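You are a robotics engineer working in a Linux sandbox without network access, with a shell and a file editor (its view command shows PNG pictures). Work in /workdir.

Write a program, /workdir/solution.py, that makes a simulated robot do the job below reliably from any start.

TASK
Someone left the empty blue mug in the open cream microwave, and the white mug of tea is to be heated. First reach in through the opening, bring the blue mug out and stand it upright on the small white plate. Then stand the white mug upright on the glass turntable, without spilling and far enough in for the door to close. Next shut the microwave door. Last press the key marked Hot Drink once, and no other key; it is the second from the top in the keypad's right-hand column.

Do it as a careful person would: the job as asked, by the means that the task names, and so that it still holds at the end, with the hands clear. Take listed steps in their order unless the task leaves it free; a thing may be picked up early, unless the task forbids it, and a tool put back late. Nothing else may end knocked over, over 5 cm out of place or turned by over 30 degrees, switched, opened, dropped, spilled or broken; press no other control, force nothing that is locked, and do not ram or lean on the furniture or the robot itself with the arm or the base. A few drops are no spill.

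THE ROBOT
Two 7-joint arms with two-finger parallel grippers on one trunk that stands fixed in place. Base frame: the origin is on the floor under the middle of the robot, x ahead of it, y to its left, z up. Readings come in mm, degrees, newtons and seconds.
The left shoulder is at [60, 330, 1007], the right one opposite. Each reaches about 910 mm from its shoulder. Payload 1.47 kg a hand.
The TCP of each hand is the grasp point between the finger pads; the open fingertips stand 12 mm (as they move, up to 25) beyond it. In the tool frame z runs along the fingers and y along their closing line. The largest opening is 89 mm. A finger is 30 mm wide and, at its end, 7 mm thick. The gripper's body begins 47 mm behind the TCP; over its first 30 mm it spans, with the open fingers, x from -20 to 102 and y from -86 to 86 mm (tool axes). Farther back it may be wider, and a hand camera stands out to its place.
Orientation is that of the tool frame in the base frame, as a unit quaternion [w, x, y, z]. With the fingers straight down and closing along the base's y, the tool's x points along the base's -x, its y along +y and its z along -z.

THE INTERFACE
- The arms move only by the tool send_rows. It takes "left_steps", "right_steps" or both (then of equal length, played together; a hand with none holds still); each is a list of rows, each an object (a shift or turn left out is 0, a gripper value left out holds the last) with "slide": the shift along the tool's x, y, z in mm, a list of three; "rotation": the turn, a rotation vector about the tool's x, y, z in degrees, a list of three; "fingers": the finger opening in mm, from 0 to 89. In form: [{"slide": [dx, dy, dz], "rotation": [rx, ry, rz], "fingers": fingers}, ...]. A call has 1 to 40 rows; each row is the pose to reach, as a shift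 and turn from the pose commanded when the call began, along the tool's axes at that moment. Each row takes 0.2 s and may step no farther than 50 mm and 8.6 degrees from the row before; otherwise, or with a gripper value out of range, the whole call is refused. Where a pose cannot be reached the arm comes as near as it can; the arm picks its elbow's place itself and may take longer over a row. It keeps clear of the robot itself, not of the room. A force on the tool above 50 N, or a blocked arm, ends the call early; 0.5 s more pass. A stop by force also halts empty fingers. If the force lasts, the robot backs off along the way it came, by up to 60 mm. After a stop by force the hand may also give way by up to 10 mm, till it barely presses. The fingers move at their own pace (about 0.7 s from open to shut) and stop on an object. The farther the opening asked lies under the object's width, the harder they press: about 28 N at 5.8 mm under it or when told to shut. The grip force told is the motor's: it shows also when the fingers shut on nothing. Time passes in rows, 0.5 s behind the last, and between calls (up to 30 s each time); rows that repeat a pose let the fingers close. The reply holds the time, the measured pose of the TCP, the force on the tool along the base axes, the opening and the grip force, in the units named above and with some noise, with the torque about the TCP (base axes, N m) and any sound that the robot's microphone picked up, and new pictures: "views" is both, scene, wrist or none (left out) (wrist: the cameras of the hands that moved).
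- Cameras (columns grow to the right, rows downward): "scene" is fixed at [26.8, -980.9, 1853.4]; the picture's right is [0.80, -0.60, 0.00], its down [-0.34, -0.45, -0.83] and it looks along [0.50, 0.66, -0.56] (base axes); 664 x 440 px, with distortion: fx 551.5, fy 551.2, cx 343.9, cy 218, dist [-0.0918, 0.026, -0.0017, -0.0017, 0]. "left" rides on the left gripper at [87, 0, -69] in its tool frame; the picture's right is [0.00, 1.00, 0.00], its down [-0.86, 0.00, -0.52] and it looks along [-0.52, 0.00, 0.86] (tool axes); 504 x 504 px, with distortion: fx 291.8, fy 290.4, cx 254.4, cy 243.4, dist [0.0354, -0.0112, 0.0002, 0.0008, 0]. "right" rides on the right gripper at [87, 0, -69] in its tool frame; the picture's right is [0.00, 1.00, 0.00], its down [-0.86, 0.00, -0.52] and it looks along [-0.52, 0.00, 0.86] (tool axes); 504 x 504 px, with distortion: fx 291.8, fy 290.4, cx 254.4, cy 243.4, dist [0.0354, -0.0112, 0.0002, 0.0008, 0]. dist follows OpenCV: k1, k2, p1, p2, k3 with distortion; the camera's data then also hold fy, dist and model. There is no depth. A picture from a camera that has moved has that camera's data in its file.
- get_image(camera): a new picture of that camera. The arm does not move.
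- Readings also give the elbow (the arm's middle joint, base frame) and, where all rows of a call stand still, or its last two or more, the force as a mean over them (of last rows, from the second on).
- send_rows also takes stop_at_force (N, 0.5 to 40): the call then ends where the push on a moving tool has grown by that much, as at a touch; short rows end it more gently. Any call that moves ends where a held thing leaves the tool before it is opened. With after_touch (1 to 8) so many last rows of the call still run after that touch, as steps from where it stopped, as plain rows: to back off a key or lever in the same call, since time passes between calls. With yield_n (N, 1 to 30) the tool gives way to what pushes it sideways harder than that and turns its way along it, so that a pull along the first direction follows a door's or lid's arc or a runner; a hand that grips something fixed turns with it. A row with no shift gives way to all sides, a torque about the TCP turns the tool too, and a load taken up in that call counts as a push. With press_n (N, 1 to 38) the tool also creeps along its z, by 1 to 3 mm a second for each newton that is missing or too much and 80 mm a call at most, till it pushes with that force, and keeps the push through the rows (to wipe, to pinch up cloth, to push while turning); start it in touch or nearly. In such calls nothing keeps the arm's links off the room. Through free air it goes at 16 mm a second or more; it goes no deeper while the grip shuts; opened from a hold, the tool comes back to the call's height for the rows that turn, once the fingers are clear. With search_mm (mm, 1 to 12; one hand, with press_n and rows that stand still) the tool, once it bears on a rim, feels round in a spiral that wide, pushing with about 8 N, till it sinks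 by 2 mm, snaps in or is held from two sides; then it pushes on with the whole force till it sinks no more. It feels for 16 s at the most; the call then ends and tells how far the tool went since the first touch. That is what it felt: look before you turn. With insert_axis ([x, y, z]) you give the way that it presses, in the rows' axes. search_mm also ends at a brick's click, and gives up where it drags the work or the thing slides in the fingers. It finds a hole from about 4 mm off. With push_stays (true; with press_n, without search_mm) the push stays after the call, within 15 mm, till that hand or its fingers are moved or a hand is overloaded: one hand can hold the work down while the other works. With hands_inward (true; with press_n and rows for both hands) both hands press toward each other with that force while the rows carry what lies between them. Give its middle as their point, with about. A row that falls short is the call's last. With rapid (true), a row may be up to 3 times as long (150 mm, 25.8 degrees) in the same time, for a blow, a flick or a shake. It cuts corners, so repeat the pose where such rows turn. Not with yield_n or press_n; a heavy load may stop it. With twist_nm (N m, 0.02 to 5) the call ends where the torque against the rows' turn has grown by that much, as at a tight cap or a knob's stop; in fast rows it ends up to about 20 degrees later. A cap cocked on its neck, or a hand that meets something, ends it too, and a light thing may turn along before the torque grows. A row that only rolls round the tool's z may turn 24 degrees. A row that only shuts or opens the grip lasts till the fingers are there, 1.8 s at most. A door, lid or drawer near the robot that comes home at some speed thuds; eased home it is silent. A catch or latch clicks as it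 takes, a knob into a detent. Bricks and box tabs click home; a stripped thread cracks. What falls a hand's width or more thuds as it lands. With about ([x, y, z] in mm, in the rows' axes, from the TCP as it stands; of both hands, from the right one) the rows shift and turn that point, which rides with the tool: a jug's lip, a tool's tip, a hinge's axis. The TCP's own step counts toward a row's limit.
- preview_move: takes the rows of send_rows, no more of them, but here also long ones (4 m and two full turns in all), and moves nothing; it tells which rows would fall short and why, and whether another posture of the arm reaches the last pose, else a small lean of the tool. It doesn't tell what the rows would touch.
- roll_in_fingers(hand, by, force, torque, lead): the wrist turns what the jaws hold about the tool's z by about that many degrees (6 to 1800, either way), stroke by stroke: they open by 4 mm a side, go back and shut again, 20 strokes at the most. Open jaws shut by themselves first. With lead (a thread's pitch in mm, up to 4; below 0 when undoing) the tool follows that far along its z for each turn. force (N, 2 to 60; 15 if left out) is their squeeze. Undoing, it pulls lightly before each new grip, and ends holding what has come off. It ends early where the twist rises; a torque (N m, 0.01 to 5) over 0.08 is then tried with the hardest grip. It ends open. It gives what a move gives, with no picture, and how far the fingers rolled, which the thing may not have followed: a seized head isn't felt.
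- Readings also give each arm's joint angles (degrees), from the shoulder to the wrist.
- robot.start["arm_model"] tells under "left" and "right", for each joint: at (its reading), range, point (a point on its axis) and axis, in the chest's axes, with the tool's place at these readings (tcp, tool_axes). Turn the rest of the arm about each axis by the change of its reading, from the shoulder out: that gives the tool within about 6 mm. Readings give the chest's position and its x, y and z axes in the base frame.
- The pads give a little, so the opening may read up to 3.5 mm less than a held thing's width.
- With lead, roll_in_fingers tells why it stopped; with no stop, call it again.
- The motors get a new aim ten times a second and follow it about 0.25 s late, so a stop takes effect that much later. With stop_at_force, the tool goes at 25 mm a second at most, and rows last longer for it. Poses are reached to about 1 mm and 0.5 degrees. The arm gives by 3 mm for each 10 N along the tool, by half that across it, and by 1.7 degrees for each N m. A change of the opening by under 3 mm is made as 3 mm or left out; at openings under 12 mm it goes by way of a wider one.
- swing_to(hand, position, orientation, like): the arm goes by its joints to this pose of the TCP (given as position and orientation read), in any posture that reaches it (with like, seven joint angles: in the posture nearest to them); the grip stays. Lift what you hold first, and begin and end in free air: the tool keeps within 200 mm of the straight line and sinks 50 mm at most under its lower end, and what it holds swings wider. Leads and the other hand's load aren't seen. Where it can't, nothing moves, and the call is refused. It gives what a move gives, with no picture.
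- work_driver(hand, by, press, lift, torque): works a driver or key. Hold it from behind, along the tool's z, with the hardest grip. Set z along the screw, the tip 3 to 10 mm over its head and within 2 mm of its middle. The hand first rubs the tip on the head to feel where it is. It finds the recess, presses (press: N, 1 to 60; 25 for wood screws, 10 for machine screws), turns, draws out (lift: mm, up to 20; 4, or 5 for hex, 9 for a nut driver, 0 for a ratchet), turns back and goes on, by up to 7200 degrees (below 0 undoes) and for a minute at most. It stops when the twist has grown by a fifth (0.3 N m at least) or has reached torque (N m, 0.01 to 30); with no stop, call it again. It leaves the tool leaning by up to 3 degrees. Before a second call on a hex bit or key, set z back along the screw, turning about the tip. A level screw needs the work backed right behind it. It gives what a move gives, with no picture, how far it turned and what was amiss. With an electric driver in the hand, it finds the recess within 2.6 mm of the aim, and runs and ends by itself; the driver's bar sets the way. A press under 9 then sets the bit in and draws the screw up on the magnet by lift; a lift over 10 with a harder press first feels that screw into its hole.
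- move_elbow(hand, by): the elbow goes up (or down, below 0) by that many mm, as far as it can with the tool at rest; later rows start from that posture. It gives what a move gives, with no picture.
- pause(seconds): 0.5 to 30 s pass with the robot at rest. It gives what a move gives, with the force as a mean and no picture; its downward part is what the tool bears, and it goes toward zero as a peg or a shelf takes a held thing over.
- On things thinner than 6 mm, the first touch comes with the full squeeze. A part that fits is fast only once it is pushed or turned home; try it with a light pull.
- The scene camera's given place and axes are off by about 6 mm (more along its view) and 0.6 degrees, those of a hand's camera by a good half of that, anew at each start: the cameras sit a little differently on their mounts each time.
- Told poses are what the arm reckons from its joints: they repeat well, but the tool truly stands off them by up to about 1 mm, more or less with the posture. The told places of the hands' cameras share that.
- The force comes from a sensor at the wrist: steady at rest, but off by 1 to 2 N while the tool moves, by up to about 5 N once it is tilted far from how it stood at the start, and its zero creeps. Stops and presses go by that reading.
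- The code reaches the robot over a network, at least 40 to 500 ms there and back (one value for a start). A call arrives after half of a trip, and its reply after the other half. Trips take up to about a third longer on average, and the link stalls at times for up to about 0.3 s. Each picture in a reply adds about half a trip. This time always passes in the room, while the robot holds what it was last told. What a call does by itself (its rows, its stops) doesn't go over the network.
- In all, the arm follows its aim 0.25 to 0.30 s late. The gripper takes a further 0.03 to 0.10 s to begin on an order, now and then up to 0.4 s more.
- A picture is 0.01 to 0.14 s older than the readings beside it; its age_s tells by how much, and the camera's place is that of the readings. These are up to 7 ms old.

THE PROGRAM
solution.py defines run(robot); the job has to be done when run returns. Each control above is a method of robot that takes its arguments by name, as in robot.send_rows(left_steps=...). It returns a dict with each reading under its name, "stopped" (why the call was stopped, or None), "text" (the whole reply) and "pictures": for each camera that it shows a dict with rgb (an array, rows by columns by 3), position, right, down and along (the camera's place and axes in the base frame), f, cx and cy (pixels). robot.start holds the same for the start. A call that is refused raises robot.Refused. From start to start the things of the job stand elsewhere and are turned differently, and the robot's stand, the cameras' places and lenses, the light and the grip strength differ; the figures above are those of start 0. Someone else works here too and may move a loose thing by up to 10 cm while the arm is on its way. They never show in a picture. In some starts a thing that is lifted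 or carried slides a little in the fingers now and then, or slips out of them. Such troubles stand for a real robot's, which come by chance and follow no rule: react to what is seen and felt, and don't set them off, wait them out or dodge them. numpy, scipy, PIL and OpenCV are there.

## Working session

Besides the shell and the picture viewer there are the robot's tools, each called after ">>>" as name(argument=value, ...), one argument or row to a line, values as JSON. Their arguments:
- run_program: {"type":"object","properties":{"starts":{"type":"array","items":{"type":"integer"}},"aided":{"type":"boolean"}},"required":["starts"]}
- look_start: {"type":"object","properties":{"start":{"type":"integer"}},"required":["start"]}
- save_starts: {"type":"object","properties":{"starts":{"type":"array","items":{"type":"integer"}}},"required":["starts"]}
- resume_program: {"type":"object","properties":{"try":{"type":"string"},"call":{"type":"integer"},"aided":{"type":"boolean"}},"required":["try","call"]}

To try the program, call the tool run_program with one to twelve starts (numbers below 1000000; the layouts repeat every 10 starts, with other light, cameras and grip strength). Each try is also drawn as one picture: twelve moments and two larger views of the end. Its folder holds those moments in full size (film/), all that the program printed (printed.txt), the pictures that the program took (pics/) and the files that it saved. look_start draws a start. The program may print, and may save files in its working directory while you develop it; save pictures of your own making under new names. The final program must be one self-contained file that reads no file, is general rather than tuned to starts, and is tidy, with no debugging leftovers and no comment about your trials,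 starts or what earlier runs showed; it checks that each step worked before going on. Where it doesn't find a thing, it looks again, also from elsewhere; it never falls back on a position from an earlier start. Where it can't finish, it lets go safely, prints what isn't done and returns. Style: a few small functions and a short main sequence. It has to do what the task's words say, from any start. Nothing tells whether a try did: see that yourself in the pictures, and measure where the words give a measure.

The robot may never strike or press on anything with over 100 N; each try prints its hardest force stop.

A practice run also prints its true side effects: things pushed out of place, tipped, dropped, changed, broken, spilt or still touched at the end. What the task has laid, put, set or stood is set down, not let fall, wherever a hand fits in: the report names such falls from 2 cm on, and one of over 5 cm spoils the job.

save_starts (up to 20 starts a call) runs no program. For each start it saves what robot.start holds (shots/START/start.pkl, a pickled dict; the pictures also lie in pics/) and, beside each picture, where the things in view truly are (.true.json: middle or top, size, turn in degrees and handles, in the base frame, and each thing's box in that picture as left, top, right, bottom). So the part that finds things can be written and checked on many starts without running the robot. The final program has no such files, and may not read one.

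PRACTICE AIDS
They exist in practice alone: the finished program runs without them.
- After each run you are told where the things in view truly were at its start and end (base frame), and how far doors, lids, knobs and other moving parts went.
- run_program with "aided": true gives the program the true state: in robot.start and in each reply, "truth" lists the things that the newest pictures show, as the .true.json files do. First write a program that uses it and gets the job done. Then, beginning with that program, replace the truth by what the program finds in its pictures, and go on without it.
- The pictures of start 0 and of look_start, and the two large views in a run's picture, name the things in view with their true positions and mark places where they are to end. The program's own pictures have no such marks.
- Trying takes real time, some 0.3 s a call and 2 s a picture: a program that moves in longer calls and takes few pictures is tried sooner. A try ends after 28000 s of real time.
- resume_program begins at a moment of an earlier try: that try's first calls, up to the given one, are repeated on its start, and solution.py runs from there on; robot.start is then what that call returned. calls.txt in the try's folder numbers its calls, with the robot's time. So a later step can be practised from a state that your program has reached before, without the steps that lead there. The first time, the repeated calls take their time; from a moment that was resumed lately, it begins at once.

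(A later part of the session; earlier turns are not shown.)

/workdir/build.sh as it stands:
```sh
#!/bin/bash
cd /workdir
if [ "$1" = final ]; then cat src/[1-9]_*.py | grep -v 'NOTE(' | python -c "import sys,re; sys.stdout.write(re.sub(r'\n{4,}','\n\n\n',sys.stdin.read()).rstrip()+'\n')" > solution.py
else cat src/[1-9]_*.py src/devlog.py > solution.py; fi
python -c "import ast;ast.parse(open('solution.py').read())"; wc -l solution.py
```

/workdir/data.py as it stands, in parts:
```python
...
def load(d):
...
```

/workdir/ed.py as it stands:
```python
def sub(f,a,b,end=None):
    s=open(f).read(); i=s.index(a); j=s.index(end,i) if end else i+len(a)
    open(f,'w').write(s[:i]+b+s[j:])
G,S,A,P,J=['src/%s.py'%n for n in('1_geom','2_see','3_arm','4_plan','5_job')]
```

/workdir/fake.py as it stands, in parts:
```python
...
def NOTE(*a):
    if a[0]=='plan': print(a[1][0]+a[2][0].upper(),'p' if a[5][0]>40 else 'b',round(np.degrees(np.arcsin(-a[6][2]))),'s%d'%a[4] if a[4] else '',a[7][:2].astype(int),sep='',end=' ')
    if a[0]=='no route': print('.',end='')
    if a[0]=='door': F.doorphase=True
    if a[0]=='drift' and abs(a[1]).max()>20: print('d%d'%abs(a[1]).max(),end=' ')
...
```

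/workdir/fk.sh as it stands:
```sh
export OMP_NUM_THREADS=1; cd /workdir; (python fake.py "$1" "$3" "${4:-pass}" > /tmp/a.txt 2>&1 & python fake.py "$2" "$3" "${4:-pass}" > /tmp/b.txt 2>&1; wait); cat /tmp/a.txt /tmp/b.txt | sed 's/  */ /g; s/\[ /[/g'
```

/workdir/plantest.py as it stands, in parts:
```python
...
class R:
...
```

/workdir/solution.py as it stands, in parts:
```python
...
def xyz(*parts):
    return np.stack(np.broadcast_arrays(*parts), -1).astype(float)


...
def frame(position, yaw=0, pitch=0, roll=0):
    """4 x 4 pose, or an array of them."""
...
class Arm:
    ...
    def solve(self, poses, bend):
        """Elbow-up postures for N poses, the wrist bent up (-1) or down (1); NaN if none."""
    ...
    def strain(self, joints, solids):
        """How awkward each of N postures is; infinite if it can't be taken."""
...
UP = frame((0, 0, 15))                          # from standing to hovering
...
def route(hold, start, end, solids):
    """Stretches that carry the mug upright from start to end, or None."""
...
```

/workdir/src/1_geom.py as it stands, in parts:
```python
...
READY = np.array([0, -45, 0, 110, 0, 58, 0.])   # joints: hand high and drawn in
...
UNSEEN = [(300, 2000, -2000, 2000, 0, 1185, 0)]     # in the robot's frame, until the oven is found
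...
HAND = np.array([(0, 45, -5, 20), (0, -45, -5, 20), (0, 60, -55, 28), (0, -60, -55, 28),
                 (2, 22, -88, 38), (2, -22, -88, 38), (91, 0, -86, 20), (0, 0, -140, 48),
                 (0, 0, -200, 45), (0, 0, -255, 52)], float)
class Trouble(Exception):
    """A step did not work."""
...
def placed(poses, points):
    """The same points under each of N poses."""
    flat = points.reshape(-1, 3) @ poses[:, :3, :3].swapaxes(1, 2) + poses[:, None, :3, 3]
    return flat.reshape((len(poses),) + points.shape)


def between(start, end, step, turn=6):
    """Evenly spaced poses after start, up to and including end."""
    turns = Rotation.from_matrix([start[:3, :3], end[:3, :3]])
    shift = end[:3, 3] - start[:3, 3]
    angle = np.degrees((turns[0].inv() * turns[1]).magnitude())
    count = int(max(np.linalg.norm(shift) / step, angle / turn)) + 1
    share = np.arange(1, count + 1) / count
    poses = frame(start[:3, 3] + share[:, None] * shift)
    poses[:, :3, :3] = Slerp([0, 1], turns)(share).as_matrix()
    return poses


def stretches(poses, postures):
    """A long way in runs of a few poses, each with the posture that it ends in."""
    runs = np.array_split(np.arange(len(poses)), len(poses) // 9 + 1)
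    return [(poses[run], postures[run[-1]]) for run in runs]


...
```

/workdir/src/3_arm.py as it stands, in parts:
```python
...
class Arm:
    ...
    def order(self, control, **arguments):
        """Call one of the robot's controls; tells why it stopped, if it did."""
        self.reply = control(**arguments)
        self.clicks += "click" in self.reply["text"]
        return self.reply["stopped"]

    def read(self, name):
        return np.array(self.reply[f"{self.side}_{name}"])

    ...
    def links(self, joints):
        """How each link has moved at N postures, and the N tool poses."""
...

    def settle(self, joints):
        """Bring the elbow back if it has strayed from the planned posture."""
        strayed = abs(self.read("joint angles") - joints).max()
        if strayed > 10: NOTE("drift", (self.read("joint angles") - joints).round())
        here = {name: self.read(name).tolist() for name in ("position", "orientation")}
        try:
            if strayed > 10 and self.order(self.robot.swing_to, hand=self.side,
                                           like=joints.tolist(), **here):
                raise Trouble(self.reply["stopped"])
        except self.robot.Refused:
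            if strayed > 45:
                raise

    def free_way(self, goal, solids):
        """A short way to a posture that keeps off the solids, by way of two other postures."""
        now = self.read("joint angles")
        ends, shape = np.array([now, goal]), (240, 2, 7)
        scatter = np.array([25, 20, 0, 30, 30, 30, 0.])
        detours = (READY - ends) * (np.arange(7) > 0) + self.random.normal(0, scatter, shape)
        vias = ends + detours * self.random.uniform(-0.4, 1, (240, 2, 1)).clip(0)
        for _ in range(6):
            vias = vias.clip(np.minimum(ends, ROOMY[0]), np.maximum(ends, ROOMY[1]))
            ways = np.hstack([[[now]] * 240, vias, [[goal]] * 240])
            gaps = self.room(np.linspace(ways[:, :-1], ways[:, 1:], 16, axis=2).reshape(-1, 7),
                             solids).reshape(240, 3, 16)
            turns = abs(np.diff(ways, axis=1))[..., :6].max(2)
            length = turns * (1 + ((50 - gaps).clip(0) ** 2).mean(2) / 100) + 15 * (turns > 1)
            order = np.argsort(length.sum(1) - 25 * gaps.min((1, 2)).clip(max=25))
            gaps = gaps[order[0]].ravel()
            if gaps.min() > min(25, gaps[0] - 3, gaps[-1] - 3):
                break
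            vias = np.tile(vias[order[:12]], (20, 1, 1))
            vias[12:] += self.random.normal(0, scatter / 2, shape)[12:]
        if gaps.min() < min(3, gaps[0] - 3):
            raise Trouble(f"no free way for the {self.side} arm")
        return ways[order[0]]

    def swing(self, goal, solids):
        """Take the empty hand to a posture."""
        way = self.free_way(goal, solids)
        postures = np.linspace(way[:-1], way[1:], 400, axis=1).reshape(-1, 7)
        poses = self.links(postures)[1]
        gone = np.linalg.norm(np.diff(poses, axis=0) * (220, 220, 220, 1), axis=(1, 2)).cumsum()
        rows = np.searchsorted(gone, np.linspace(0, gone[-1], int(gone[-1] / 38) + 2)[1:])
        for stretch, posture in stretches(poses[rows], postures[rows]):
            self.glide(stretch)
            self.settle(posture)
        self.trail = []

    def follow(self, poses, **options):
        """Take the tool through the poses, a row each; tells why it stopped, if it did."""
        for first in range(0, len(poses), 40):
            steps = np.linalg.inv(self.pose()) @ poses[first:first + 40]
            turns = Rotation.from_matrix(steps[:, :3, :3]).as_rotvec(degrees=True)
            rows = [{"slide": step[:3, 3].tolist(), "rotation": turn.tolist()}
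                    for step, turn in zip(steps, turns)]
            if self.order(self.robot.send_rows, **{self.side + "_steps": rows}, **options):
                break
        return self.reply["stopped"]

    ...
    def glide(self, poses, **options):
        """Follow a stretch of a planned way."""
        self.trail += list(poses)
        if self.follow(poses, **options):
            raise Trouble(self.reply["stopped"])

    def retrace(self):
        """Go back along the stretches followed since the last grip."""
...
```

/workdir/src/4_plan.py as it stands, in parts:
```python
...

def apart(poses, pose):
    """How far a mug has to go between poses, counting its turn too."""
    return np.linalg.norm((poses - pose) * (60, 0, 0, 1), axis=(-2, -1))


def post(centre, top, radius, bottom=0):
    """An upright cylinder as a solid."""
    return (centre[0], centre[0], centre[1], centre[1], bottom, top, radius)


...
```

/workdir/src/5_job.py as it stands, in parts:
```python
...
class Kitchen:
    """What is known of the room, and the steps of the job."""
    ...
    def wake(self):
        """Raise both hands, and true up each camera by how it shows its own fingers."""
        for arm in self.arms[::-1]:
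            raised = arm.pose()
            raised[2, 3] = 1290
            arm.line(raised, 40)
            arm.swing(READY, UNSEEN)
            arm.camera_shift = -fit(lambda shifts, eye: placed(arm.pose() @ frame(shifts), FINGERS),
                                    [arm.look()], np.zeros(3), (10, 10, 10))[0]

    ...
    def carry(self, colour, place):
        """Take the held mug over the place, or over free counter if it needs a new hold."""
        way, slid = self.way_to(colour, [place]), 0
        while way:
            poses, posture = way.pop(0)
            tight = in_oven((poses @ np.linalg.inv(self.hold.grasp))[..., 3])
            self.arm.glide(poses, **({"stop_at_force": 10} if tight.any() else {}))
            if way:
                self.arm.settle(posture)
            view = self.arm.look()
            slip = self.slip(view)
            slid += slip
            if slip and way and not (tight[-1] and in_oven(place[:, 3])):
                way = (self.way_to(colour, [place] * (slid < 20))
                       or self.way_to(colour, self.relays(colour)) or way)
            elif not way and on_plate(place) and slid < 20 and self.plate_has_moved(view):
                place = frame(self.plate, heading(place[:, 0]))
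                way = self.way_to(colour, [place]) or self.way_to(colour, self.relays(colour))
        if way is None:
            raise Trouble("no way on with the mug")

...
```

```bash
cd /workdir; python - <<'EOF'
import pickle,glob,numpy as np
np.set_printoptions(precision=0,suppress=True,linewidth=200)
S={}
for f in glob.glob('runs/*/log.pkl'):
    n=int(f.split('start')[1].split('/')[0]); s=pickle.load(open(f,'rb'))['start']
    if s['time']==0: S[n]=s
for h in('left','right'):
    A=np.array([np.r_[s[h+'_position'],s[h+'_joint angles']] for s in S.values()]); print(h,len(A)); print(np.percentile(A,[0,10,50,90,100],axis=0))
EOF
cat > e_tmp.py <<'EOF'
from ed import *
sub(A,'''    def settle(self, joints):''','''    def short_of(self, pose):
        return apart(pose, self.pose()) > 10

    def settle(self, pose, joints):
        """Go by the joints to the planned pose and posture, if the arm has strayed from them."""
        strayed = abs(self.read("joint angles") - joints).max()
        if strayed <= 10 and not self.short_of(pose):
            return
        NOTE("drift", (self.read("joint angles") - joints).round(), "SHORT" * int(self.short_of(pose)))
        pose = np.linalg.inv(self.base) @ pose
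        turn = np.roll(Rotation.from_matrix(pose[:3, :3]).as_quat(), 1)
        try:
            if self.order(self.robot.swing_to, hand=self.side, position=pose[:3, 3].tolist(),
                          orientation=turn.tolist(), like=joints.tolist()):
                raise Trouble(self.reply["stopped"])
        except self.robot.Refused:
            if strayed > 45:
                raise

''','    def free_way')
sub(A,'''    def swing(self, goal, solids):''','''    def in_stretches(self, way):
        """A way from posture to posture as tool poses, a row apart."""
        postures = np.linspace(way[:-1], way[1:], 400, axis=1).reshape(-1, 7)
        poses = self.links(postures)[1]
        gone = np.linalg.norm(np.diff(poses, axis=0) * (220, 220, 220, 1), axis=(1, 2)).cumsum()
        rows = np.searchsorted(gone, np.linspace(0, gone[-1], int(gone[-1] / 38) + 2)[1:])
        return stretches(poses[rows], postures[rows])

    def swing(self, goal, solids):
        """Take the empty hand to a posture."""
        for _ in range(4):
            try:
                for poses, posture in self.in_stretches(self.free_way(goal, solids)):
                    if self.follow(poses):
                        raise Trouble(self.reply["stopped"])
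                    self.settle(poses[-1], posture)
                return
            except self.robot.Refused:
                continue
        raise Trouble(f"the {self.side} arm is in its own way")

''','    def follow')
sub(A,'''        if self.follow(poses, **options):
            raise Trouble(self.reply["stopped"])

    def retrace''','''        if self.follow(poses, **options) or self.short_of(poses[-1]):
            raise Trouble(self.reply["stopped"] or f"the {self.side} arm fell short")

    def retrace''')
sub(J,'self.arm.settle(posture)','self.arm.settle(poses[-1], posture)')
sub(J,'            arm.settle(posture)','            arm.settle(stretch[-1], posture)')
sub(J,'raised[2, 3] = 1290','raised[2, 3] = max(raised[2, 3], 1235)')
# apart belongs to geometry
s=open(P).read(); i=s.index('def apart'); j=s.index('def post'); open(P,'w').write(s[:i]+s[j:])
sub(G,'def between(','''def apart(poses, pose):
    """How far poses are from a pose, counting their turn too."""
    return np.linalg.norm((poses - pose) * (60, 0, 0, 1), axis=(-2, -1))


def between(''')
EOF
python e_tmp.py; rm e_tmp.py; bash fk.sh 7 8 "[0]"; ./build.sh
```

```text
7 d23 bLp10[-115 -250] bRp20[155 -690] wRb72[-115 -570] wLb10[125 -192] d32 gap 8 left [82. -192. 1023.] t 302 hops 22 cpu 49
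8 d25 d21 d35 bLp20[134 -784] d22 d26 d21 d30 ......wLb10[125 -192] d25 d28 d22 d21 gap 12 left [69. -193. 1022.] t 241 hops 26 cpu 27
1019 solution.pyTraceback (most recent call last):
  File "<stdin>", line 5, in <module>
TypeError: list indices must be integers or slices, not str
```

```bash
cd /workdir; python - <<'EOF'
import pickle,glob,numpy as np
np.set_printoptions(precision=0,suppress=True,linewidth=200)
S={}
for f in glob.glob('runs/0[12]*/log.pkl'):
    n=int(f.split('start')[1].split('/')[0]); s=pickle.load(open(f,'rb'))['start']
    if s['time']==0: S[n]=s
for h in('left','right'):
    A=np.array([np.r_[s[h+'_position'],s[h+'_joint angles']] for s in S.values()]); print(h,len(A)); print(np.percentile(A,[0,10,50,90,100],axis=0))
pickle.dump({n:{k:v for k,v in s.items() if k!='pictures'} for n,s in S.items()},open('starts.pkl','wb'))
__name__='x'; exec(open('plantest.py').read())
out=[]
for n,s in sorted(S.items()):
    r=R(); r.start=s; k=Kitchen(r); L,Rt=k.arms
    def balls(a,Q):
        l,t=a.links(Q); return np.hstack([placed(t,HAND[:,:3]),placed(l[3],a.balls)])
    rad=np.r_[HAND[:,3],65,60,55,55,65,58]
    w=Rt.free_way(READY,UNSEEN); Q=np.linspace(w[:-1],w[1:],20,axis=1).reshape(-1,7)
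    d=np.linalg.norm(balls(Rt,Q)[:,:,None]-balls(L,L.read('joint angles')[None])[0],axis=-1)-rad-rad[:,None]
    out.append((round(d.min()),round(d[0].min()),n))
print(sorted(out)[:8])
EOF
```

```text
left 44
[[ 152.  150. 1199.  -69.  -47.  -33.   76.  -23.  104. -150.]
 [ 224.  183. 1211.  -49.  -37.  -29.   80.  -16.  107. -146.]
 [ 308.  234. 1257.   54.  -27.  -18.   88.   -9.  115. -138.]
 [ 341.  598. 1293.   75.  -19.   -4.  104.   -1.  123.  134.]
 [ 372.  711. 1306.   88.   -7.   28.  108.   10.  136.  149.]]
right 44
[[ 292. -140. 1178.   33.  -18.  -23.   68.   -6.   97. -144.]
 [ 303. -126. 1178.   35.  -15.  -11.   70.   -3.   98. -143.]
 [ 318.  -86. 1226.   42.  -11.    3.   82.    0.  106. -138.]
 [ 381.   13. 1286.   51.   -3.    6.   95.    1.  118. -128.]
 [ 386.   51. 1308.   62.    1.    9.   98.    1.  123. -124.]]
[(61, 61, 127), (80, 138, 115), (88, 88, 24), (96, 96, 29), (100, 100, 20), (104, 104, 107), (107, 119, 125), (114, 114, 19)]
```

```bash
cd /workdir; ./build.sh final; awk 'length>100{print FILENAME": "FNR": "length}' solution.py; python - <<'EOF'
import ast,re
s=open('solution.py').read(); t=ast.parse(s)
names=set()
for n in ast.walk(t):
    if isinstance(n,(ast.FunctionDef,ast.ClassDef)): names.add(n.name)
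    if isinstance(n,ast.Name) and isinstance(n.ctx,ast.Store): names.add(n.id)
    if isinstance(n,ast.alias): names.add(n.asname or n.name)
print('unused:',[n for n in names if len(re.findall(r'\b%s\b'%n,s))<2])
print('longest:',sorted([(n.end_lineno-n.lineno+1,n.name) for n in ast.walk(t) if isinstance(n,ast.FunctionDef)])[-5:])
EOF
grep -n -i -E "note|truth|open\(|pickle|trial[^s]|start [0-9]" solution.py; awk 'length>100' solution.py
```

```text
975 solution.py
solution.py: 255: 101
solution.py: 400: 102
solution.py: 585: 101
solution.py: 719: 102
solution.py: 839: 101
unused: []
longest: [(21, 'find_oven'), (21, 'shut_door'), (23, 'free_way'), (25, 'bring'), (28, 'next_move')]
    tinted = cv2.dilate(np.float32(blue > 1.25 * np.maximum(1.15 * red, green) + 4), np.ones((9, 9)))
        lacks = xyz((35 - gap) / 15, (15 - gap) / 4, (30 - slack) / 12, 1.25 - abs(joints[:, 5]) / 20)
    strains = arm.strain(arm.solve(frame(spots[:, :3], spots[:, 3]) @ hold.grasp, hold.bend), solids)
                aims = [(range(-80, 81, 20), pitches, (190, 240)) for pitches in ((35, 45), (25, 60))]
        return next(filter(None, (route(self.hold, mug, UP @ end, solids) for end in nearest)), None)
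```

```bash
cd /workdir; cat > e_tmp.py <<'EOF'
from ed import *
sub(S,'''    tinted = cv2.dilate(np.float32(blue > 1.25 * np.maximum(1.15 * red, green) + 4), np.ones((9, 9)))
''','''    tinted = np.float32(blue > 1.25 * np.maximum(1.15 * red, green) + 4)
    tinted = cv2.dilate(tinted, np.ones((9, 9)))
''')
sub(A,'''        lacks = xyz((35 - gap) / 15, (15 - gap) / 4, (30 - slack) / 12, 1.25 - abs(joints[:, 5]) / 20)
''','''        wrist = abs(joints[:, 5])
        lacks = xyz((35 - gap) / 15, (15 - gap) / 4, (30 - slack) / 12, (25 - wrist) / 20)
''')
sub(P,'''    strains = arm.strain(arm.solve(frame(spots[:, :3], spots[:, 3]) @ hold.grasp, hold.bend), solids)
    strains = strains[index].reshape(len(options), -1)
''','''    postures = arm.solve(frame(spots[:, :3], spots[:, 3]) @ hold.grasp, hold.bend)
    strains = arm.strain(postures, solids)[index].reshape(len(options), -1)
''')
sub(J,'''                aims = [(range(-80, 81, 20), pitches, (190, 240)) for pitches in ((35, 45), (25, 60))]
''','''                aims = [(range(-80, 81, 20), dips, (190, 240)) for dips in ((35, 45), (25, 60))]
''')
sub(J,'''        return next(filter(None, (route(self.hold, mug, UP @ end, solids) for end in nearest)), None)
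''','''        routes = (route(self.hold, mug, UP @ end, solids) for end in nearest)
        return next(filter(None, routes), None)
''')
EOF
python e_tmp.py; rm e_tmp.py; ./build.sh final; awk 'length>100' solution.py; cp solution.py final_v1.py
```

```text
978 solution.py
```

>>> run_program(
  starts=[200,201,202,203,204,205,206,207,208,209],
)

```text
start 200: the program ran to its end; ended at 422 s after 173 calls; force stops 0; side effects: none; picture: runs/025_start200/film.png
truly, at the start (base frame, mm): mug middle [813.0, 244.0, 996.0], turned -160.0 degrees; side plate middle [796.0, -323.0, 880.0], turned -83.0 degrees; mug middle [552.0, -201.0, 917.0], turned -118.0 degrees; microwave turntable top [892.0, 257.0, 948.0], turned -90.0 degrees; microwave door middle [537.0, 447.0, 1039.0], turned to 90.0 degrees (shut 0.0, open 100.0); hot drink key middle [714.0, -17.0, 1068.0], slid to -0.0 (shut 0.0, open 1.0); reheat key middle [714.0, -17.0, 1094.0], slid to -0.0 (shut 0.0, open 1.0); power level key middle [715.0, 20.0, 1096.0], slid to -0.0 (shut 0.0, open 1.0); three key middle [714.0, 6.0, 1076.0], slid to -0.0 (shut 0.0, open 1.0); two key middle [715.0, 20.0, 1076.0], slid to -0.0 (shut 0.0, open 1.0); one key middle [715.0, 34.0, 1076.0], slid to -0.0 (shut 0.0, open 1.0); six key middle [714.0, 6.0, 1056.0], slid to -0.0 (shut 0.0, open 1.0); soup key middle [714.0, -17.0, 1045.0], slid to -0.0 (shut 0.0, open 1.0); five key middle [715.0, 20.0, 1056.0], slid to -0.0 (shut 0.0, open 1.0); four key middle [715.0, 34.0, 1056.0], slid to -0.0 (shut 0.0, open 1.0); nine key middle [714.0, 6.0, 1035.0], slid to -0.0 (shut 0.0, open 1.0)
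truly, at the end (base frame, mm): mug middle [781.0, -316.0, 924.0], turned 151.0 degrees; side plate middle [796.0, -323.0, 880.0], turned -83.0 degrees; mug middle [871.0, 222.0, 996.0], turned -29.0 degrees; microwave door middle [738.0, 254.0, 1039.0], turned to 0.0 degrees (shut 0.0, open 100.0); hot drink key middle [714.0, -17.0, 1068.0], slid to -0.0 (shut 0.0, open 1.0)
truly, parts that move: microwave door turns from 0 (shut) to 100 (open) degrees: 90 at the start, -0 to 90 on the way, 0 at the end; hot drink key slides from 0 (shut) to 1 (open) mm: -0 at the start, -0 to -0 on the way, -0 at the end; reheat key slides from 0 (shut) to 1 (open) mm: -0 at the start, -0 to -0 on the way, -0 at the end; power level key slides from 0 (shut) to 1 (open) mm: -0 at the start, -0 to -0 on the way, -0 at the end; three key slides from 0 (shut) to 1 (open) mm: -0 at the start, -0 to -0 on the way, -0 at the end; two key slides from 0 (shut) to 1 (open) mm: -0 at the start, -0 to -0 on the way, -0 at the end; one key slides from 0 (shut) to 1 (open) mm: -0 at the start, -0 to -0 on the way, -0 at the end; six key slides from 0 (shut) to 1 (open) mm: -0 at the start, -0 to -0 on the way, -0 at the end

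start 201: the program ran to its end; ended at 377 s after 154 calls; force stops 0; side effects: none; picture: runs/025_start201/film.png
truly, at the start (base frame, mm): mug middle [763.0, 294.0, 996.0], turned -160.0 degrees; side plate middle [763.0, -216.0, 880.0], turned 73.0 degrees; mug middle [523.0, -188.0, 917.0], turned 126.0 degrees; microwave door middle [487.0, 497.0, 1039.0], turned to 90.0 degrees (shut 0.0, open 100.0); hot drink key middle [664.0, 33.0, 1068.0], slid to -0.0 (shut 0.0, open 1.0); reheat key middle [664.0, 33.0, 1094.0], slid to -0.0 (shut 0.0, open 1.0); power level key middle [665.0, 70.0, 1096.0], slid to -0.0 (shut 0.0, open 1.0); three key middle [664.0, 56.0, 1076.0], slid to -0.0 (shut 0.0, open 1.0); two key middle [665.0, 70.0, 1076.0], slid to -0.0 (shut 0.0, open 1.0); one key middle [665.0, 84.0, 1076.0], slid to -0.0 (shut 0.0, open 1.0); soup key middle [664.0, 33.0, 1045.0], slid to -0.0 (shut 0.0, open 1.0); six key middle [664.0, 56.0, 1056.0], slid to -0.0 (shut 0.0, open 1.0); five key middle [665.0, 70.0, 1056.0], slid to -0.0 (shut 0.0, open 1.0); four key middle [665.0, 84.0, 1056.0], slid to -0.0 (shut 0.0, open 1.0); nine key middle [664.0, 56.0, 1035.0], slid to -0.0 (shut 0.0, open 1.0); baked potato key middle [664.0, 33.0, 1023.0], slid to -0.0 (shut 0.0, open 1.0)
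truly, at the end (base frame, mm): mug middle [750.0, -204.0, 924.0], turned 140.0 degrees; side plate middle [763.0, -216.0, 880.0], turned 73.0 degrees; mug middle [821.0, 291.0, 996.0], turned 30.0 degrees; microwave door middle [688.0, 304.0, 1039.0], turned to 0.0 degrees (shut 0.0, open 100.0); hot drink key middle [664.0, 33.0, 1068.0], slid to -0.0 (shut 0.0, open 1.0); left wall cupboard door middle [659.0, 325.0, 1758.0], turned to 0.0 degrees (shut 0.0, open 108.0)
truly, parts that move: microwave door turns from 0 (shut) to 100 (open) degrees: 90 at the start, -0 to 90 on the way, 0 at the end; hot drink key slides from 0 (shut) to 1 (open) mm: -0 at the start, -0 to -0 on the way, -0 at the end; reheat key slides from 0 (shut) to 1 (open) mm: -0 at the start, -0 to -0 on the way, -0 at the end; power level key slides from 0 (shut) to 1 (open) mm: -0 at the start, -0 to -0 on the way, -0 at the end; three key slides from 0 (shut) to 1 (open) mm: -0 at the start, -0 to -0 on the way, -0 at the end; two key slides from 0 (shut) to 1 (open) mm: -0 at the start, -0 to -0 on the way, -0 at the end; one key slides from 0 (shut) to 1 (open) mm: -0 at the start, -0 to -0 on the way, -0 at the end; soup key slides from 0 (shut) to 1 (open) mm: -0 at the start, -0 to -0 on the way, -0 at the end

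start 202: the program ran to its end; ended at 421 s after 163 calls; force stops 0; side effects: none; picture: runs/025_start202/film.png
truly, at the start (base frame, mm): mug middle [763.0, 294.0, 996.0], turned -160.0 degrees; side plate middle [801.0, -256.0, 880.0], turned 73.0 degrees; mug middle [552.0, -119.0, 917.0], turned 81.0 degrees; microwave door middle [487.0, 497.0, 1039.0], turned to 90.0 degrees (shut 0.0, open 100.0); hot drink key middle [664.0, 33.0, 1068.0], slid to -0.0 (shut 0.0, open 1.0); reheat key middle [664.0, 33.0, 1094.0], slid to -0.0 (shut 0.0, open 1.0); power level key middle [665.0, 70.0, 1096.0], slid to -0.0 (shut 0.0, open 1.0); one key middle [665.0, 84.0, 1076.0], slid to -0.0 (shut 0.0, open 1.0); three key middle [664.0, 56.0, 1076.0], slid to -0.0 (shut 0.0, open 1.0); two key middle [665.0, 70.0, 1076.0], slid to -0.0 (shut 0.0, open 1.0); soup key middle [664.0, 33.0, 1045.0], slid to -0.0 (shut 0.0, open 1.0); four key middle [665.0, 84.0, 1056.0], slid to -0.0 (shut 0.0, open 1.0); six key middle [664.0, 56.0, 1056.0], slid to -0.0 (shut 0.0, open 1.0); five key middle [665.0, 70.0, 1056.0], slid to -0.0 (shut 0.0, open 1.0); seven key middle [665.0, 84.0, 1035.0], slid to -0.0 (shut 0.0, open 1.0); baked potato key middle [664.0, 33.0, 1023.0], slid to -0.0 (shut 0.0, open 1.0)
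truly, at the end (base frame, mm): mug middle [784.0, -260.0, 924.0], turned -171.0 degrees; side plate middle [801.0, -256.0, 880.0], turned 73.0 degrees; mug middle [826.0, 281.0, 996.0], turned -1.0 degrees; microwave turntable top [842.0, 307.0, 948.0], turned -90.0 degrees; microwave door middle [688.0, 304.0, 1039.0], turned to 0.0 degrees (shut 0.0, open 100.0); hot drink key middle [664.0, 33.0, 1068.0], slid to -0.0 (shut 0.0, open 1.0); left wall cupboard door middle [659.0, 325.0, 1758.0], turned to 0.0 degrees (shut 0.0, open 108.0)
truly, parts that move: microwave door turns from 0 (shut) to 100 (open) degrees: 90 at the start, -0 to 90 on the way, 0 at the end; hot drink key slides from 0 (shut) to 1 (open) mm: -0 at the start, -0 to -0 on the way, -0 at the end; reheat key slides from 0 (shut) to 1 (open) mm: -0 at the start, -0 to -0 on the way, -0 at the end; power level key slides from 0 (shut) to 1 (open) mm: -0 at the start, -0 to -0 on the way, -0 at the end; one key slides from 0 (shut) to 1 (open) mm: -0 at the start, -0 to -0 on the way, -0 at the end; three key slides from 0 (shut) to 1 (open) mm: -0 at the start, -0 to -0 on the way, -0 at the end; two key slides from 0 (shut) to 1 (open) mm: -0 at the start, -0 to -0 on the way, -0 at the end; soup key slides from 0 (shut) to 1 (open) mm: -0 at the start, -0 to -0 on the way, -0 at the end

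start 203: the program ran to its end; ended at 345 s after 156 calls; force stops 0; side effects: none; picture: runs/025_start203/film.png
truly, at the start (base frame, mm): mug middle [863.0, 294.0, 996.0], turned -160.0 degrees; side plate middle [830.0, -226.0, 880.0], turned -180.0 degrees; mug middle [610.0, -171.0, 917.0], turned 142.0 degrees; microwave door middle [587.0, 497.0, 1039.0], turned to 90.0 degrees (shut 0.0, open 100.0); hot drink key middle [764.0, 33.0, 1068.0], slid to -0.0 (shut 0.0, open 1.0); reheat key middle [764.0, 33.0, 1094.0], slid to -0.0 (shut 0.0, open 1.0); three key middle [764.0, 56.0, 1076.0], slid to -0.0 (shut 0.0, open 1.0); power level key middle [765.0, 70.0, 1096.0], slid to -0.0 (shut 0.0, open 1.0); soup key middle [764.0, 33.0, 1045.0], slid to -0.0 (shut 0.0, open 1.0); two key middle [765.0, 70.0, 1076.0], slid to -0.0 (shut 0.0, open 1.0); six key middle [764.0, 56.0, 1056.0], slid to -0.0 (shut 0.0, open 1.0)
truly, at the end (base frame, mm): mug middle [804.0, -216.0, 924.0], turned 150.0 degrees; side plate middle [830.0, -226.0, 880.0], turned -180.0 degrees; mug middle [924.0, 285.0, 996.0], turned -1.0 degrees; microwave door middle [788.0, 304.0, 1039.0], turned to 0.0 degrees (shut 0.0, open 100.0); hot drink key middle [764.0, 33.0, 1068.0], slid to -0.0 (shut 0.0, open 1.0)
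truly, parts that move: microwave door turns from 0 (shut) to 100 (open) degrees: 90 at the start, -0 to 90 on the way, 0 at the end; hot drink key slides from 0 (shut) to 1 (open) mm: -0 at the start, -0 to -0 on the way, -0 at the end; reheat key slides from 0 (shut) to 1 (open) mm: -0 at the start, -0 to -0 on the way, -0 at the end; three key slides from 0 (shut) to 1 (open) mm: -0 at the start, -0 to -0 on the way, -0 at the end; power level key slides from 0 (shut) to 1 (open) mm: -0 at the start, -0 to -0 on the way, -0 at the end; soup key slides from 0 (shut) to 1 (open) mm: -0 at the start, -0 to -0 on the way, -0 at the end; two key slides from 0 (shut) to 1 (open) mm: -0 at the start, -0 to -0 on the way, -0 at the end; six key slides from 0 (shut) to 1 (open) mm: -0 at the start, -0 to -0 on the way, -0 at the end

start 204: the program ran to its end; ended at 360 s after 167 calls; force stops 0; side effects: none; picture: runs/025_start204/film.png
truly, at the start (base frame, mm): mug middle [763.0, 294.0, 996.0], turned -160.0 degrees; side plate middle [756.0, -203.0, 880.0], turned -8.0 degrees; mug middle [543.0, -115.0, 917.0], turned 148.0 degrees; microwave door middle [487.0, 497.0, 1039.0], turned to 90.0 degrees (shut 0.0, open 100.0); hot drink key middle [664.0, 33.0, 1068.0], slid to -0.0 (shut 0.0, open 1.0); reheat key middle [664.0, 33.0, 1094.0], slid to -0.0 (shut 0.0, open 1.0); power level key middle [665.0, 70.0, 1096.0], slid to -0.0 (shut 0.0, open 1.0); three key middle [664.0, 56.0, 1076.0], slid to -0.0 (shut 0.0, open 1.0); soup key middle [664.0, 33.0, 1045.0], slid to -0.0 (shut 0.0, open 1.0); two key middle [665.0, 70.0, 1076.0], slid to -0.0 (shut 0.0, open 1.0); six key middle [664.0, 56.0, 1056.0], slid to -0.0 (shut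 0.0, open 1.0); one key middle [665.0, 84.0, 1076.0], slid to -0.0 (shut 0.0, open 1.0); five key middle [665.0, 70.0, 1056.0], slid to -0.0 (shut 0.0, open 1.0); baked potato key middle [664.0, 33.0, 1023.0], slid to -0.0 (shut 0.0, open 1.0); nine key middle [664.0, 56.0, 1035.0], slid to -0.0 (shut 0.0, open 1.0); four key middle [665.0, 84.0, 1056.0], slid to -0.0 (shut 0.0, open 1.0)
truly, at the end (base frame, mm): mug middle [740.0, -199.0, 924.0], turned 169.0 degrees; side plate middle [756.0, -203.0, 880.0], turned -8.0 degrees; microwave door middle [688.0, 304.0, 1039.0], turned to 0.0 degrees (shut 0.0, open 100.0); hot drink key middle [664.0, 33.0, 1068.0], slid to -0.0 (shut 0.0, open 1.0); left wall cupboard door middle [659.0, 325.0, 1758.0], turned to 0.0 degrees (shut 0.0, open 108.0)
truly, parts that move: microwave door turns from 0 (shut) to 100 (open) degrees: 90 at the start, -0 to 90 on the way, 0 at the end; hot drink key slides from 0 (shut) to 1 (open) mm: -0 at the start, -0 to -0 on the way, -0 at the end; reheat key slides from 0 (shut) to 1 (open) mm: -0 at the start, -0 to -0 on the way, -0 at the end; power level key slides from 0 (shut) to 1 (open) mm: -0 at the start, -0 to -0 on the way, -0 at the end; three key slides from 0 (shut) to 1 (open) mm: -0 at the start, -0 to -0 on the way, -0 at the end; soup key slides from 0 (shut) to 1 (open) mm: -0 at the start, -0 to -0 on the way, -0 at the end; two key slides from 0 (shut) to 1 (open) mm: -0 at the start, -0 to -0 on the way, -0 at the end; six key slides from 0 (shut) to 1 (open) mm: -0 at the start, -0 to -0 on the way, -0 at the end

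start 205: the program ran to its end; ended at 281 s after 137 calls; force stops 0; side effects: mug blue broken; picture: runs/025_start205/film.png
truly, at the start (base frame, mm): mug middle [863.0, 194.0, 996.0], turned -160.0 degrees; side plate middle [961.0, -299.0, 880.0], turned 107.0 degrees; mug middle [746.0, -202.0, 917.0], turned 77.0 degrees; microwave door middle [587.0, 397.0, 1039.0], turned to 90.0 degrees (shut 0.0, open 100.0); hot drink key middle [764.0, -67.0, 1068.0], slid to -0.0 (shut 0.0, open 1.0); reheat key middle [764.0, -67.0, 1094.0], slid to -0.0 (shut 0.0, open 1.0); power level key middle [765.0, -30.0, 1096.0], slid to -0.0 (shut 0.0, open 1.0)
truly, at the end (base frame, mm): mug middle [8189.0, -1496.0, -59951.0], turned 117.0 degrees; side plate middle [961.0, -299.0, 880.0], turned 107.0 degrees; mug middle [746.0, -202.0, 917.0], turned 77.0 degrees; microwave turntable top [942.0, 207.0, 948.0], turned -90.0 degrees; microwave door middle [587.0, 397.0, 1039.0], turned to 90.0 degrees (shut 0.0, open 100.0); hot drink key middle [764.0, -67.0, 1068.0], slid to -0.0 (shut 0.0, open 1.0)
truly, parts that move: microwave door turns from 0 (shut) to 100 (open) degrees: 90 at the start, 90 to 90 on the way, 90 at the end; hot drink key slides from 0 (shut) to 1 (open) mm: -0 at the start, -0 to -0 on the way, -0 at the end; reheat key slides from 0 (shut) to 1 (open) mm: -0 at the start, -0 to -0 on the way, -0 at the end; power level key slides from 0 (shut) to 1 (open) mm: -0 at the start, -0 to -0 on the way, -0 at the end; three key slides from 0 (shut) to 1 (open) mm: -0 at the start, -0 to -0 on the way, -0 at the end; two key slides from 0 (shut) to 1 (open) mm: -0 at the start, -0 to -0 on the way, -0 at the end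; soup key slides from 0 (shut) to 1 (open) mm: -0 at the start, -0 to -0 on the way, -0 at the end; one key slides from 0 (shut) to 1 (open) mm: -0 at the start, -0 to -0 on the way, -0 at the end
Stopped: the blue mug is not to be seen standing upright. Not done: stand the blue mug on the plate; stand the white mug on the turntable; shut the door; press Hot Drink

start 206: the program ran to its end; ended at 337 s after 155 calls; force stops 0; side effects: none; picture: runs/025_start206/film.png
truly, at the start (base frame, mm): mug middle [763.0, 194.0, 996.0], turned -160.0 degrees; side plate middle [943.0, -307.0, 880.0], turned 78.0 degrees; mug middle [580.0, -130.0, 917.0], turned -127.0 degrees; microwave door middle [487.0, 397.0, 1039.0], turned to 90.0 degrees (shut 0.0, open 100.0); hot drink key middle [664.0, -67.0, 1068.0], slid to -0.0 (shut 0.0, open 1.0); tall cupboard door middle [509.0, 821.0, 1150.0], turned to 0.0 degrees (shut 0.0, open 92.0); reheat key middle [664.0, -67.0, 1094.0], slid to -0.0 (shut 0.0, open 1.0); power level key middle [665.0, -30.0, 1096.0], slid to -0.0 (shut 0.0, open 1.0); three key middle [664.0, -44.0, 1076.0], slid to -0.0 (shut 0.0, open 1.0); two key middle [665.0, -30.0, 1076.0], slid to -0.0 (shut 0.0, open 1.0); one key middle [665.0, -16.0, 1076.0], slid to -0.0 (shut 0.0, open 1.0); six key middle [664.0, -44.0, 1056.0], slid to -0.0 (shut 0.0, open 1.0); five key middle [665.0, -30.0, 1056.0], slid to -0.0 (shut 0.0, open 1.0); soup key middle [664.0, -67.0, 1045.0], slid to -0.0 (shut 0.0, open 1.0); four key middle [665.0, -16.0, 1056.0], slid to -0.0 (shut 0.0, open 1.0)
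truly, at the end (base frame, mm): mug middle [928.0, -301.0, 924.0], turned 161.0 degrees; side plate middle [943.0, -307.0, 880.0], turned 78.0 degrees; mug middle [825.0, 185.0, 996.0], turned 9.0 degrees; microwave door middle [688.0, 204.0, 1039.0], turned to 0.0 degrees (shut 0.0, open 100.0); hot drink key middle [664.0, -67.0, 1068.0], slid to -0.0 (shut 0.0, open 1.0); left wall cupboard door middle [659.0, 225.0, 1758.0], turned to 0.0 degrees (shut 0.0, open 108.0)
truly, parts that move: microwave door turns from 0 (shut) to 100 (open) degrees: 90 at the start, -0 to 90 on the way, 0 at the end; hot drink key slides from 0 (shut) to 1 (open) mm: -0 at the start, -0 to -0 on the way, -0 at the end; tall cupboard door turns from 0 (shut) to 92 (open) degrees: 0 at the start, 0 to 0 on the way, 0 at the end; reheat key slides from 0 (shut) to 1 (open) mm: -0 at the start, -0 to -0 on the way, -0 at the end; power level key slides from 0 (shut) to 1 (open) mm: -0 at the start, -0 to -0 on the way, -0 at the end; three key slides from 0 (shut) to 1 (open) mm: -0 at the start, -0 to -0 on the way, -0 at the end; two key slides from 0 (shut) to 1 (open) mm: -0 at the start, -0 to -0 on the way, -0 at the end; one key slides from 0 (shut) to 1 (open) mm: -0 at the start, -0 to -0 on the way, -0 at the end

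start 207: the program ran to its end; ended at 413 s after 184 calls; force stops 0; side effects: none; picture: runs/025_start207/film.png
truly, at the start (base frame, mm): mug middle [863.0, 194.0, 996.0], turned -160.0 degrees; side plate middle [931.0, -291.0, 880.0], turned -130.0 degrees; mug middle [656.0, -118.0, 917.0], turned 146.0 degrees; microwave door middle [587.0, 397.0, 1039.0], turned to 90.0 degrees (shut 0.0, open 100.0); hot drink key middle [764.0, -67.0, 1068.0], slid to -0.0 (shut 0.0, open 1.0)
truly, at the end (base frame, mm): mug middle [913.0, -290.0, 924.0], turned 179.0 degrees; side plate middle [931.0, -291.0, 880.0], turned -130.0 degrees; mug middle [922.0, 172.0, 996.0], turned -31.0 degrees; microwave door middle [788.0, 204.0, 1039.0], turned to 0.0 degrees (shut 0.0, open 100.0); hot drink key middle [764.0, -67.0, 1068.0], slid to -0.0 (shut 0.0, open 1.0)
truly, parts that move: microwave door turns from 0 (shut) to 100 (open) degrees: 90 at the start, -0 to 92 on the way, 0 at the end; hot drink key slides from 0 (shut) to 1 (open) mm: -0 at the start, -0 to -0 on the way, -0 at the end; tall cupboard door turns from 0 (shut) to 92 (open) degrees: 0 at the start, 0 to 0 on the way, 0 at the end; one key slides from 0 (shut) to 1 (open) mm: -0 at the start, -0 to -0 on the way, -0 at the end; power level key slides from 0 (shut) to 1 (open) mm: -0 at the start, -0 to -0 on the way, -0 at the end; two key slides from 0 (shut) to 1 (open) mm: -0 at the start, -0 to -0 on the way, -0 at the end; four key slides from 0 (shut) to 1 (open) mm: -0 at the start, -0 to -0 on the way, -0 at the end; three key slides from 0 (shut) to 1 (open) mm: -0 at the start, -0 to -0 on the way, -0 at the end

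start 208: the program ran to its end; ended at 284 s after 137 calls; force stops 0; side effects: none; picture: runs/025_start208/film.png
truly, at the start (base frame, mm): mug middle [473.0, 748.0, 996.0], turned -115.0 degrees; side plate middle [915.0, 371.0, 880.0], turned -114.0 degrees; mug middle [565.0, 324.0, 917.0], turned 113.0 degrees; microwave turntable top [520.0, 813.0, 948.0], turned -45.0 degrees; microwave door middle [134.0, 696.0, 1039.0], turned to 90.0 degrees (shut 0.0, open 100.0); hot drink key middle [587.0, 493.0, 1068.0], slid to -0.0 (shut 0.0, open 1.0); one key middle [552.0, 530.0, 1076.0], slid to -0.0 (shut 0.0, open 1.0); glass turntable tray middle [520.0, 813.0, 951.0], turned -45.0 degrees; four key middle [552.0, 530.0, 1056.0], slid to -0.0 (shut 0.0, open 1.0); power level key middle [562.0, 520.0, 1096.0], slid to -0.0 (shut 0.0, open 1.0); turntable carrier middle [520.0, 813.0, 940.0], turned to -0.0 degrees (shut 0.0, open 90.0); two key middle [562.0, 520.0, 1076.0], slid to -0.0 (shut 0.0, open 1.0); seven key middle [552.0, 530.0, 1035.0], slid to -0.0 (shut 0.0, open 1.0); five key middle [562.0, 520.0, 1056.0], slid to -0.0 (shut 0.0, open 1.0)
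truly, at the end (base frame, mm): mug middle [897.0, 364.0, 924.0], turned -155.0 degrees; side plate middle [915.0, 371.0, 880.0], turned -114.0 degrees; mug middle [487.0, 807.0, 996.0], turned 105.0 degrees; microwave door middle [412.0, 702.0, 1039.0], turned to 0.0 degrees (shut 0.0, open 100.0); hot drink key middle [587.0, 493.0, 1068.0], slid to -0.0 (shut 0.0, open 1.0); power level key middle [562.0, 520.0, 1096.0], slid to -0.0 (shut 0.0, open 1.0); reheat key middle [587.0, 493.0, 1094.0], slid to -0.0 (shut 0.0, open 1.0); three key middle [571.0, 510.0, 1076.0], slid to -0.0 (shut 0.0, open 1.0); two key middle [562.0, 520.0, 1076.0], slid to -0.0 (shut 0.0, open 1.0); one key middle [552.0, 530.0, 1076.0], slid to -0.0 (shut 0.0, open 1.0); six key middle [571.0, 510.0, 1056.0], slid to -0.0 (shut 0.0, open 1.0); five key middle [562.0, 520.0, 1056.0], slid to -0.0 (shut 0.0, open 1.0); four key middle [552.0, 530.0, 1056.0], slid to -0.0 (shut 0.0, open 1.0); soup key middle [587.0, 493.0, 1045.0], slid to -0.0 (shut 0.0, open 1.0); nine key middle [571.0, 510.0, 1035.0], slid to -0.0 (shut 0.0, open 1.0); eight key middle [562.0, 520.0, 1035.0], slid to -0.0 (shut 0.0, open 1.0)
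truly, parts that move: microwave door turns from 0 (shut) to 100 (open) degrees: 90 at the start, -0 to 90 on the way, 0 at the end; hot drink key slides from 0 (shut) to 1 (open) mm: -0 at the start, -0 to -0 on the way, -0 at the end; one key slides from 0 (shut) to 1 (open) mm: -0 at the start, -0 to -0 on the way, -0 at the end; four key slides from 0 (shut) to 1 (open) mm: -0 at the start, -0 to -0 on the way, -0 at the end; power level key slides from 0 (shut) to 1 (open) mm: -0 at the start, -0 to -0 on the way, -0 at the end; turntable carrier turns from 0 (shut) to 90 (open) degrees: -0 at the start, -0 to 0.4 on the way, 0.4 at the end; two key slides from 0 (shut) to 1 (open) mm: -0 at the start, -0 to -0 on the way, -0 at the end; seven key slides from 0 (shut) to 1 (open) mm: -0 at the start, -0 to -0 on the way, -0 at the end

start 209: the program ran to its end; ended at 421 s after 151 calls; force stops 0; side effects: none; picture: runs/025_start209/film.png
truly, at the start (base frame, mm): mug middle [763.0, 294.0, 996.0], turned -160.0 degrees; side plate middle [935.0, -266.0, 880.0], turned -176.0 degrees; mug middle [574.0, -90.0, 917.0], turned -97.0 degrees; microwave turntable top [842.0, 307.0, 948.0], turned -90.0 degrees; microwave door middle [487.0, 497.0, 1039.0], turned to 90.0 degrees (shut 0.0, open 100.0); hot drink key middle [664.0, 33.0, 1068.0], slid to -0.0 (shut 0.0, open 1.0); reheat key middle [664.0, 33.0, 1094.0], slid to -0.0 (shut 0.0, open 1.0); power level key middle [665.0, 70.0, 1096.0], slid to -0.0 (shut 0.0, open 1.0); three key middle [664.0, 56.0, 1076.0], slid to -0.0 (shut 0.0, open 1.0); two key middle [665.0, 70.0, 1076.0], slid to -0.0 (shut 0.0, open 1.0); soup key middle [664.0, 33.0, 1045.0], slid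 to -0.0 (shut 0.0, open 1.0); six key middle [664.0, 56.0, 1056.0], slid to -0.0 (shut 0.0, open 1.0); one key middle [665.0, 84.0, 1076.0], slid to -0.0 (shut 0.0, open 1.0); five key middle [665.0, 70.0, 1056.0], slid to -0.0 (shut 0.0, open 1.0); four key middle [665.0, 84.0, 1056.0], slid to -0.0 (shut 0.0, open 1.0); nine key middle [664.0, 56.0, 1035.0], slid to -0.0 (shut 0.0, open 1.0)
truly, at the end (base frame, mm): mug middle [916.0, -261.0, 924.0], turned 169.0 degrees; side plate middle [935.0, -266.0, 880.0], turned -176.0 degrees; mug middle [823.0, 283.0, 996.0], turned -1.0 degrees; microwave door middle [688.0, 304.0, 1039.0], turned to 0.0 degrees (shut 0.0, open 100.0); hot drink key middle [664.0, 33.0, 1068.0], slid to -0.0 (shut 0.0, open 1.0); left wall cupboard door middle [659.0, 325.0, 1758.0], turned to 0.0 degrees (shut 0.0, open 108.0)
truly, parts that move: microwave door turns from 0 (shut) to 100 (open) degrees: 90 at the start, -0 to 90 on the way, 0 at the end; hot drink key slides from 0 (shut) to 1 (open) mm: -0 at the start, -0 to -0 on the way, -0 at the end; reheat key slides from 0 (shut) to 1 (open) mm: -0 at the start, -0 to -0 on the way, -0 at the end; power level key slides from 0 (shut) to 1 (open) mm: -0 at the start, -0 to -0 on the way, -0 at the end; three key slides from 0 (shut) to 1 (open) mm: -0 at the start, -0 to -0 on the way, -0 at the end; two key slides from 0 (shut) to 1 (open) mm: -0 at the start, -0 to -0 on the way, -0 at the end; soup key slides from 0 (shut) to 1 (open) mm: -0 at the start, -0 to -0 on the way, -0 at the end; six key slides from 0 (shut) to 1 (open) mm: -0 at the start, -0 to -0 on the way, -0 at the end
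```

```bash
cd /workdir; ls runs/025_start205 runs/025_start205/pics | tr '\n' ' ' | sed 's/[0-9a-z_]*\.json//g; s/  */ /g'; echo; sed -n 30,85p runs/025_start205/calls.txt | sed 's/ s send_rows/r/; s/ s get_image/I/; s/ s swing_to/S/; s/ /:/' | tr '\n' ' '
cat > pv.py <<'EOF'
import sys,glob,cv2,numpy as np
fs=sorted(glob.glob(f'runs/{sys.argv[1]}/pics/*.png')); s=float(sys.argv[2]); ims=[]
for i in eval(sys.argv[3]):
    im=cv2.resize(cv2.imread(fs[i]),None,fx=s,fy=s,interpolation=cv2.INTER_AREA); cv2.putText(im,fs[i].split('/')[-1][:5],(2,12),0,.4,(0,255,0)); ims.append(im)
n=min(len(ims),int(1400/504/s)); ims+=[ims[0]*0]*(-len(ims)%n)
cv2.imwrite('viz/a.png',np.vstack([np.hstack(ims[j:j+n]) for j in range(0,len(ims),n)]))
EOF
```

```text
runs/025_start205: calls.txt film film.png pics printed.txt solution.py runs/025_start205/pics: 000_left.png 000_right.png 000_scene.png 007_right.png 016_left.png 017_left.png 020_left.png 024_left.png 030_left.png 034_left.png 042_right.png 053_left.png 059_left.png 062_left.png 065_left.png 067_left.png 070_left.png 072_left.png 074_left.png 079_left.png 089_right.png 095_right.png 097_right.png 100_right.png 102_right.png 107_right.png 111_right.png 114_right.png 117_right.png 119_right.png 122_right.png 124_right.png 130_right.png 133_right.png 139_right.png 141_right.png 143_right.png 146_right.png 151_right.png 162_left.png 
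30:60.5S 31:63.5r 32:65.8r 33:65.9I 34:77.3r 35:80.2r 36:83.3r 37:85.6r 38:87.6r 39:90.5r 40:91.7S 41:91.8I 42:93.7r 43:97.3r 44:98.8r 45:100.2r 46:100.3I 47:103.5r 48:103.6I 49:109.0r 50:109.1I 51:112.2r 52:112.3I 53:115.1r 54:115.2I 55:118.1r 56:118.3I 57:121.0r 58:121.2I 59:123.3r 60:124.8r 61:126.7r 62:126.8I 63:138.7r 64:141.3r 65:143.4r 66:147.3r 67:148.9S 68:151.4r 69:152.6S 70:152.7I 71:154.5r 72:158.2r 73:159.9r 74:161.4r 75:161.5I 76:164.8r 77:165.0I 78:168.7r 79:168.8I 80:172.2r 81:172.3I 82:174.8r 83:176.3r 84:178.2r 85:178.3I 
```

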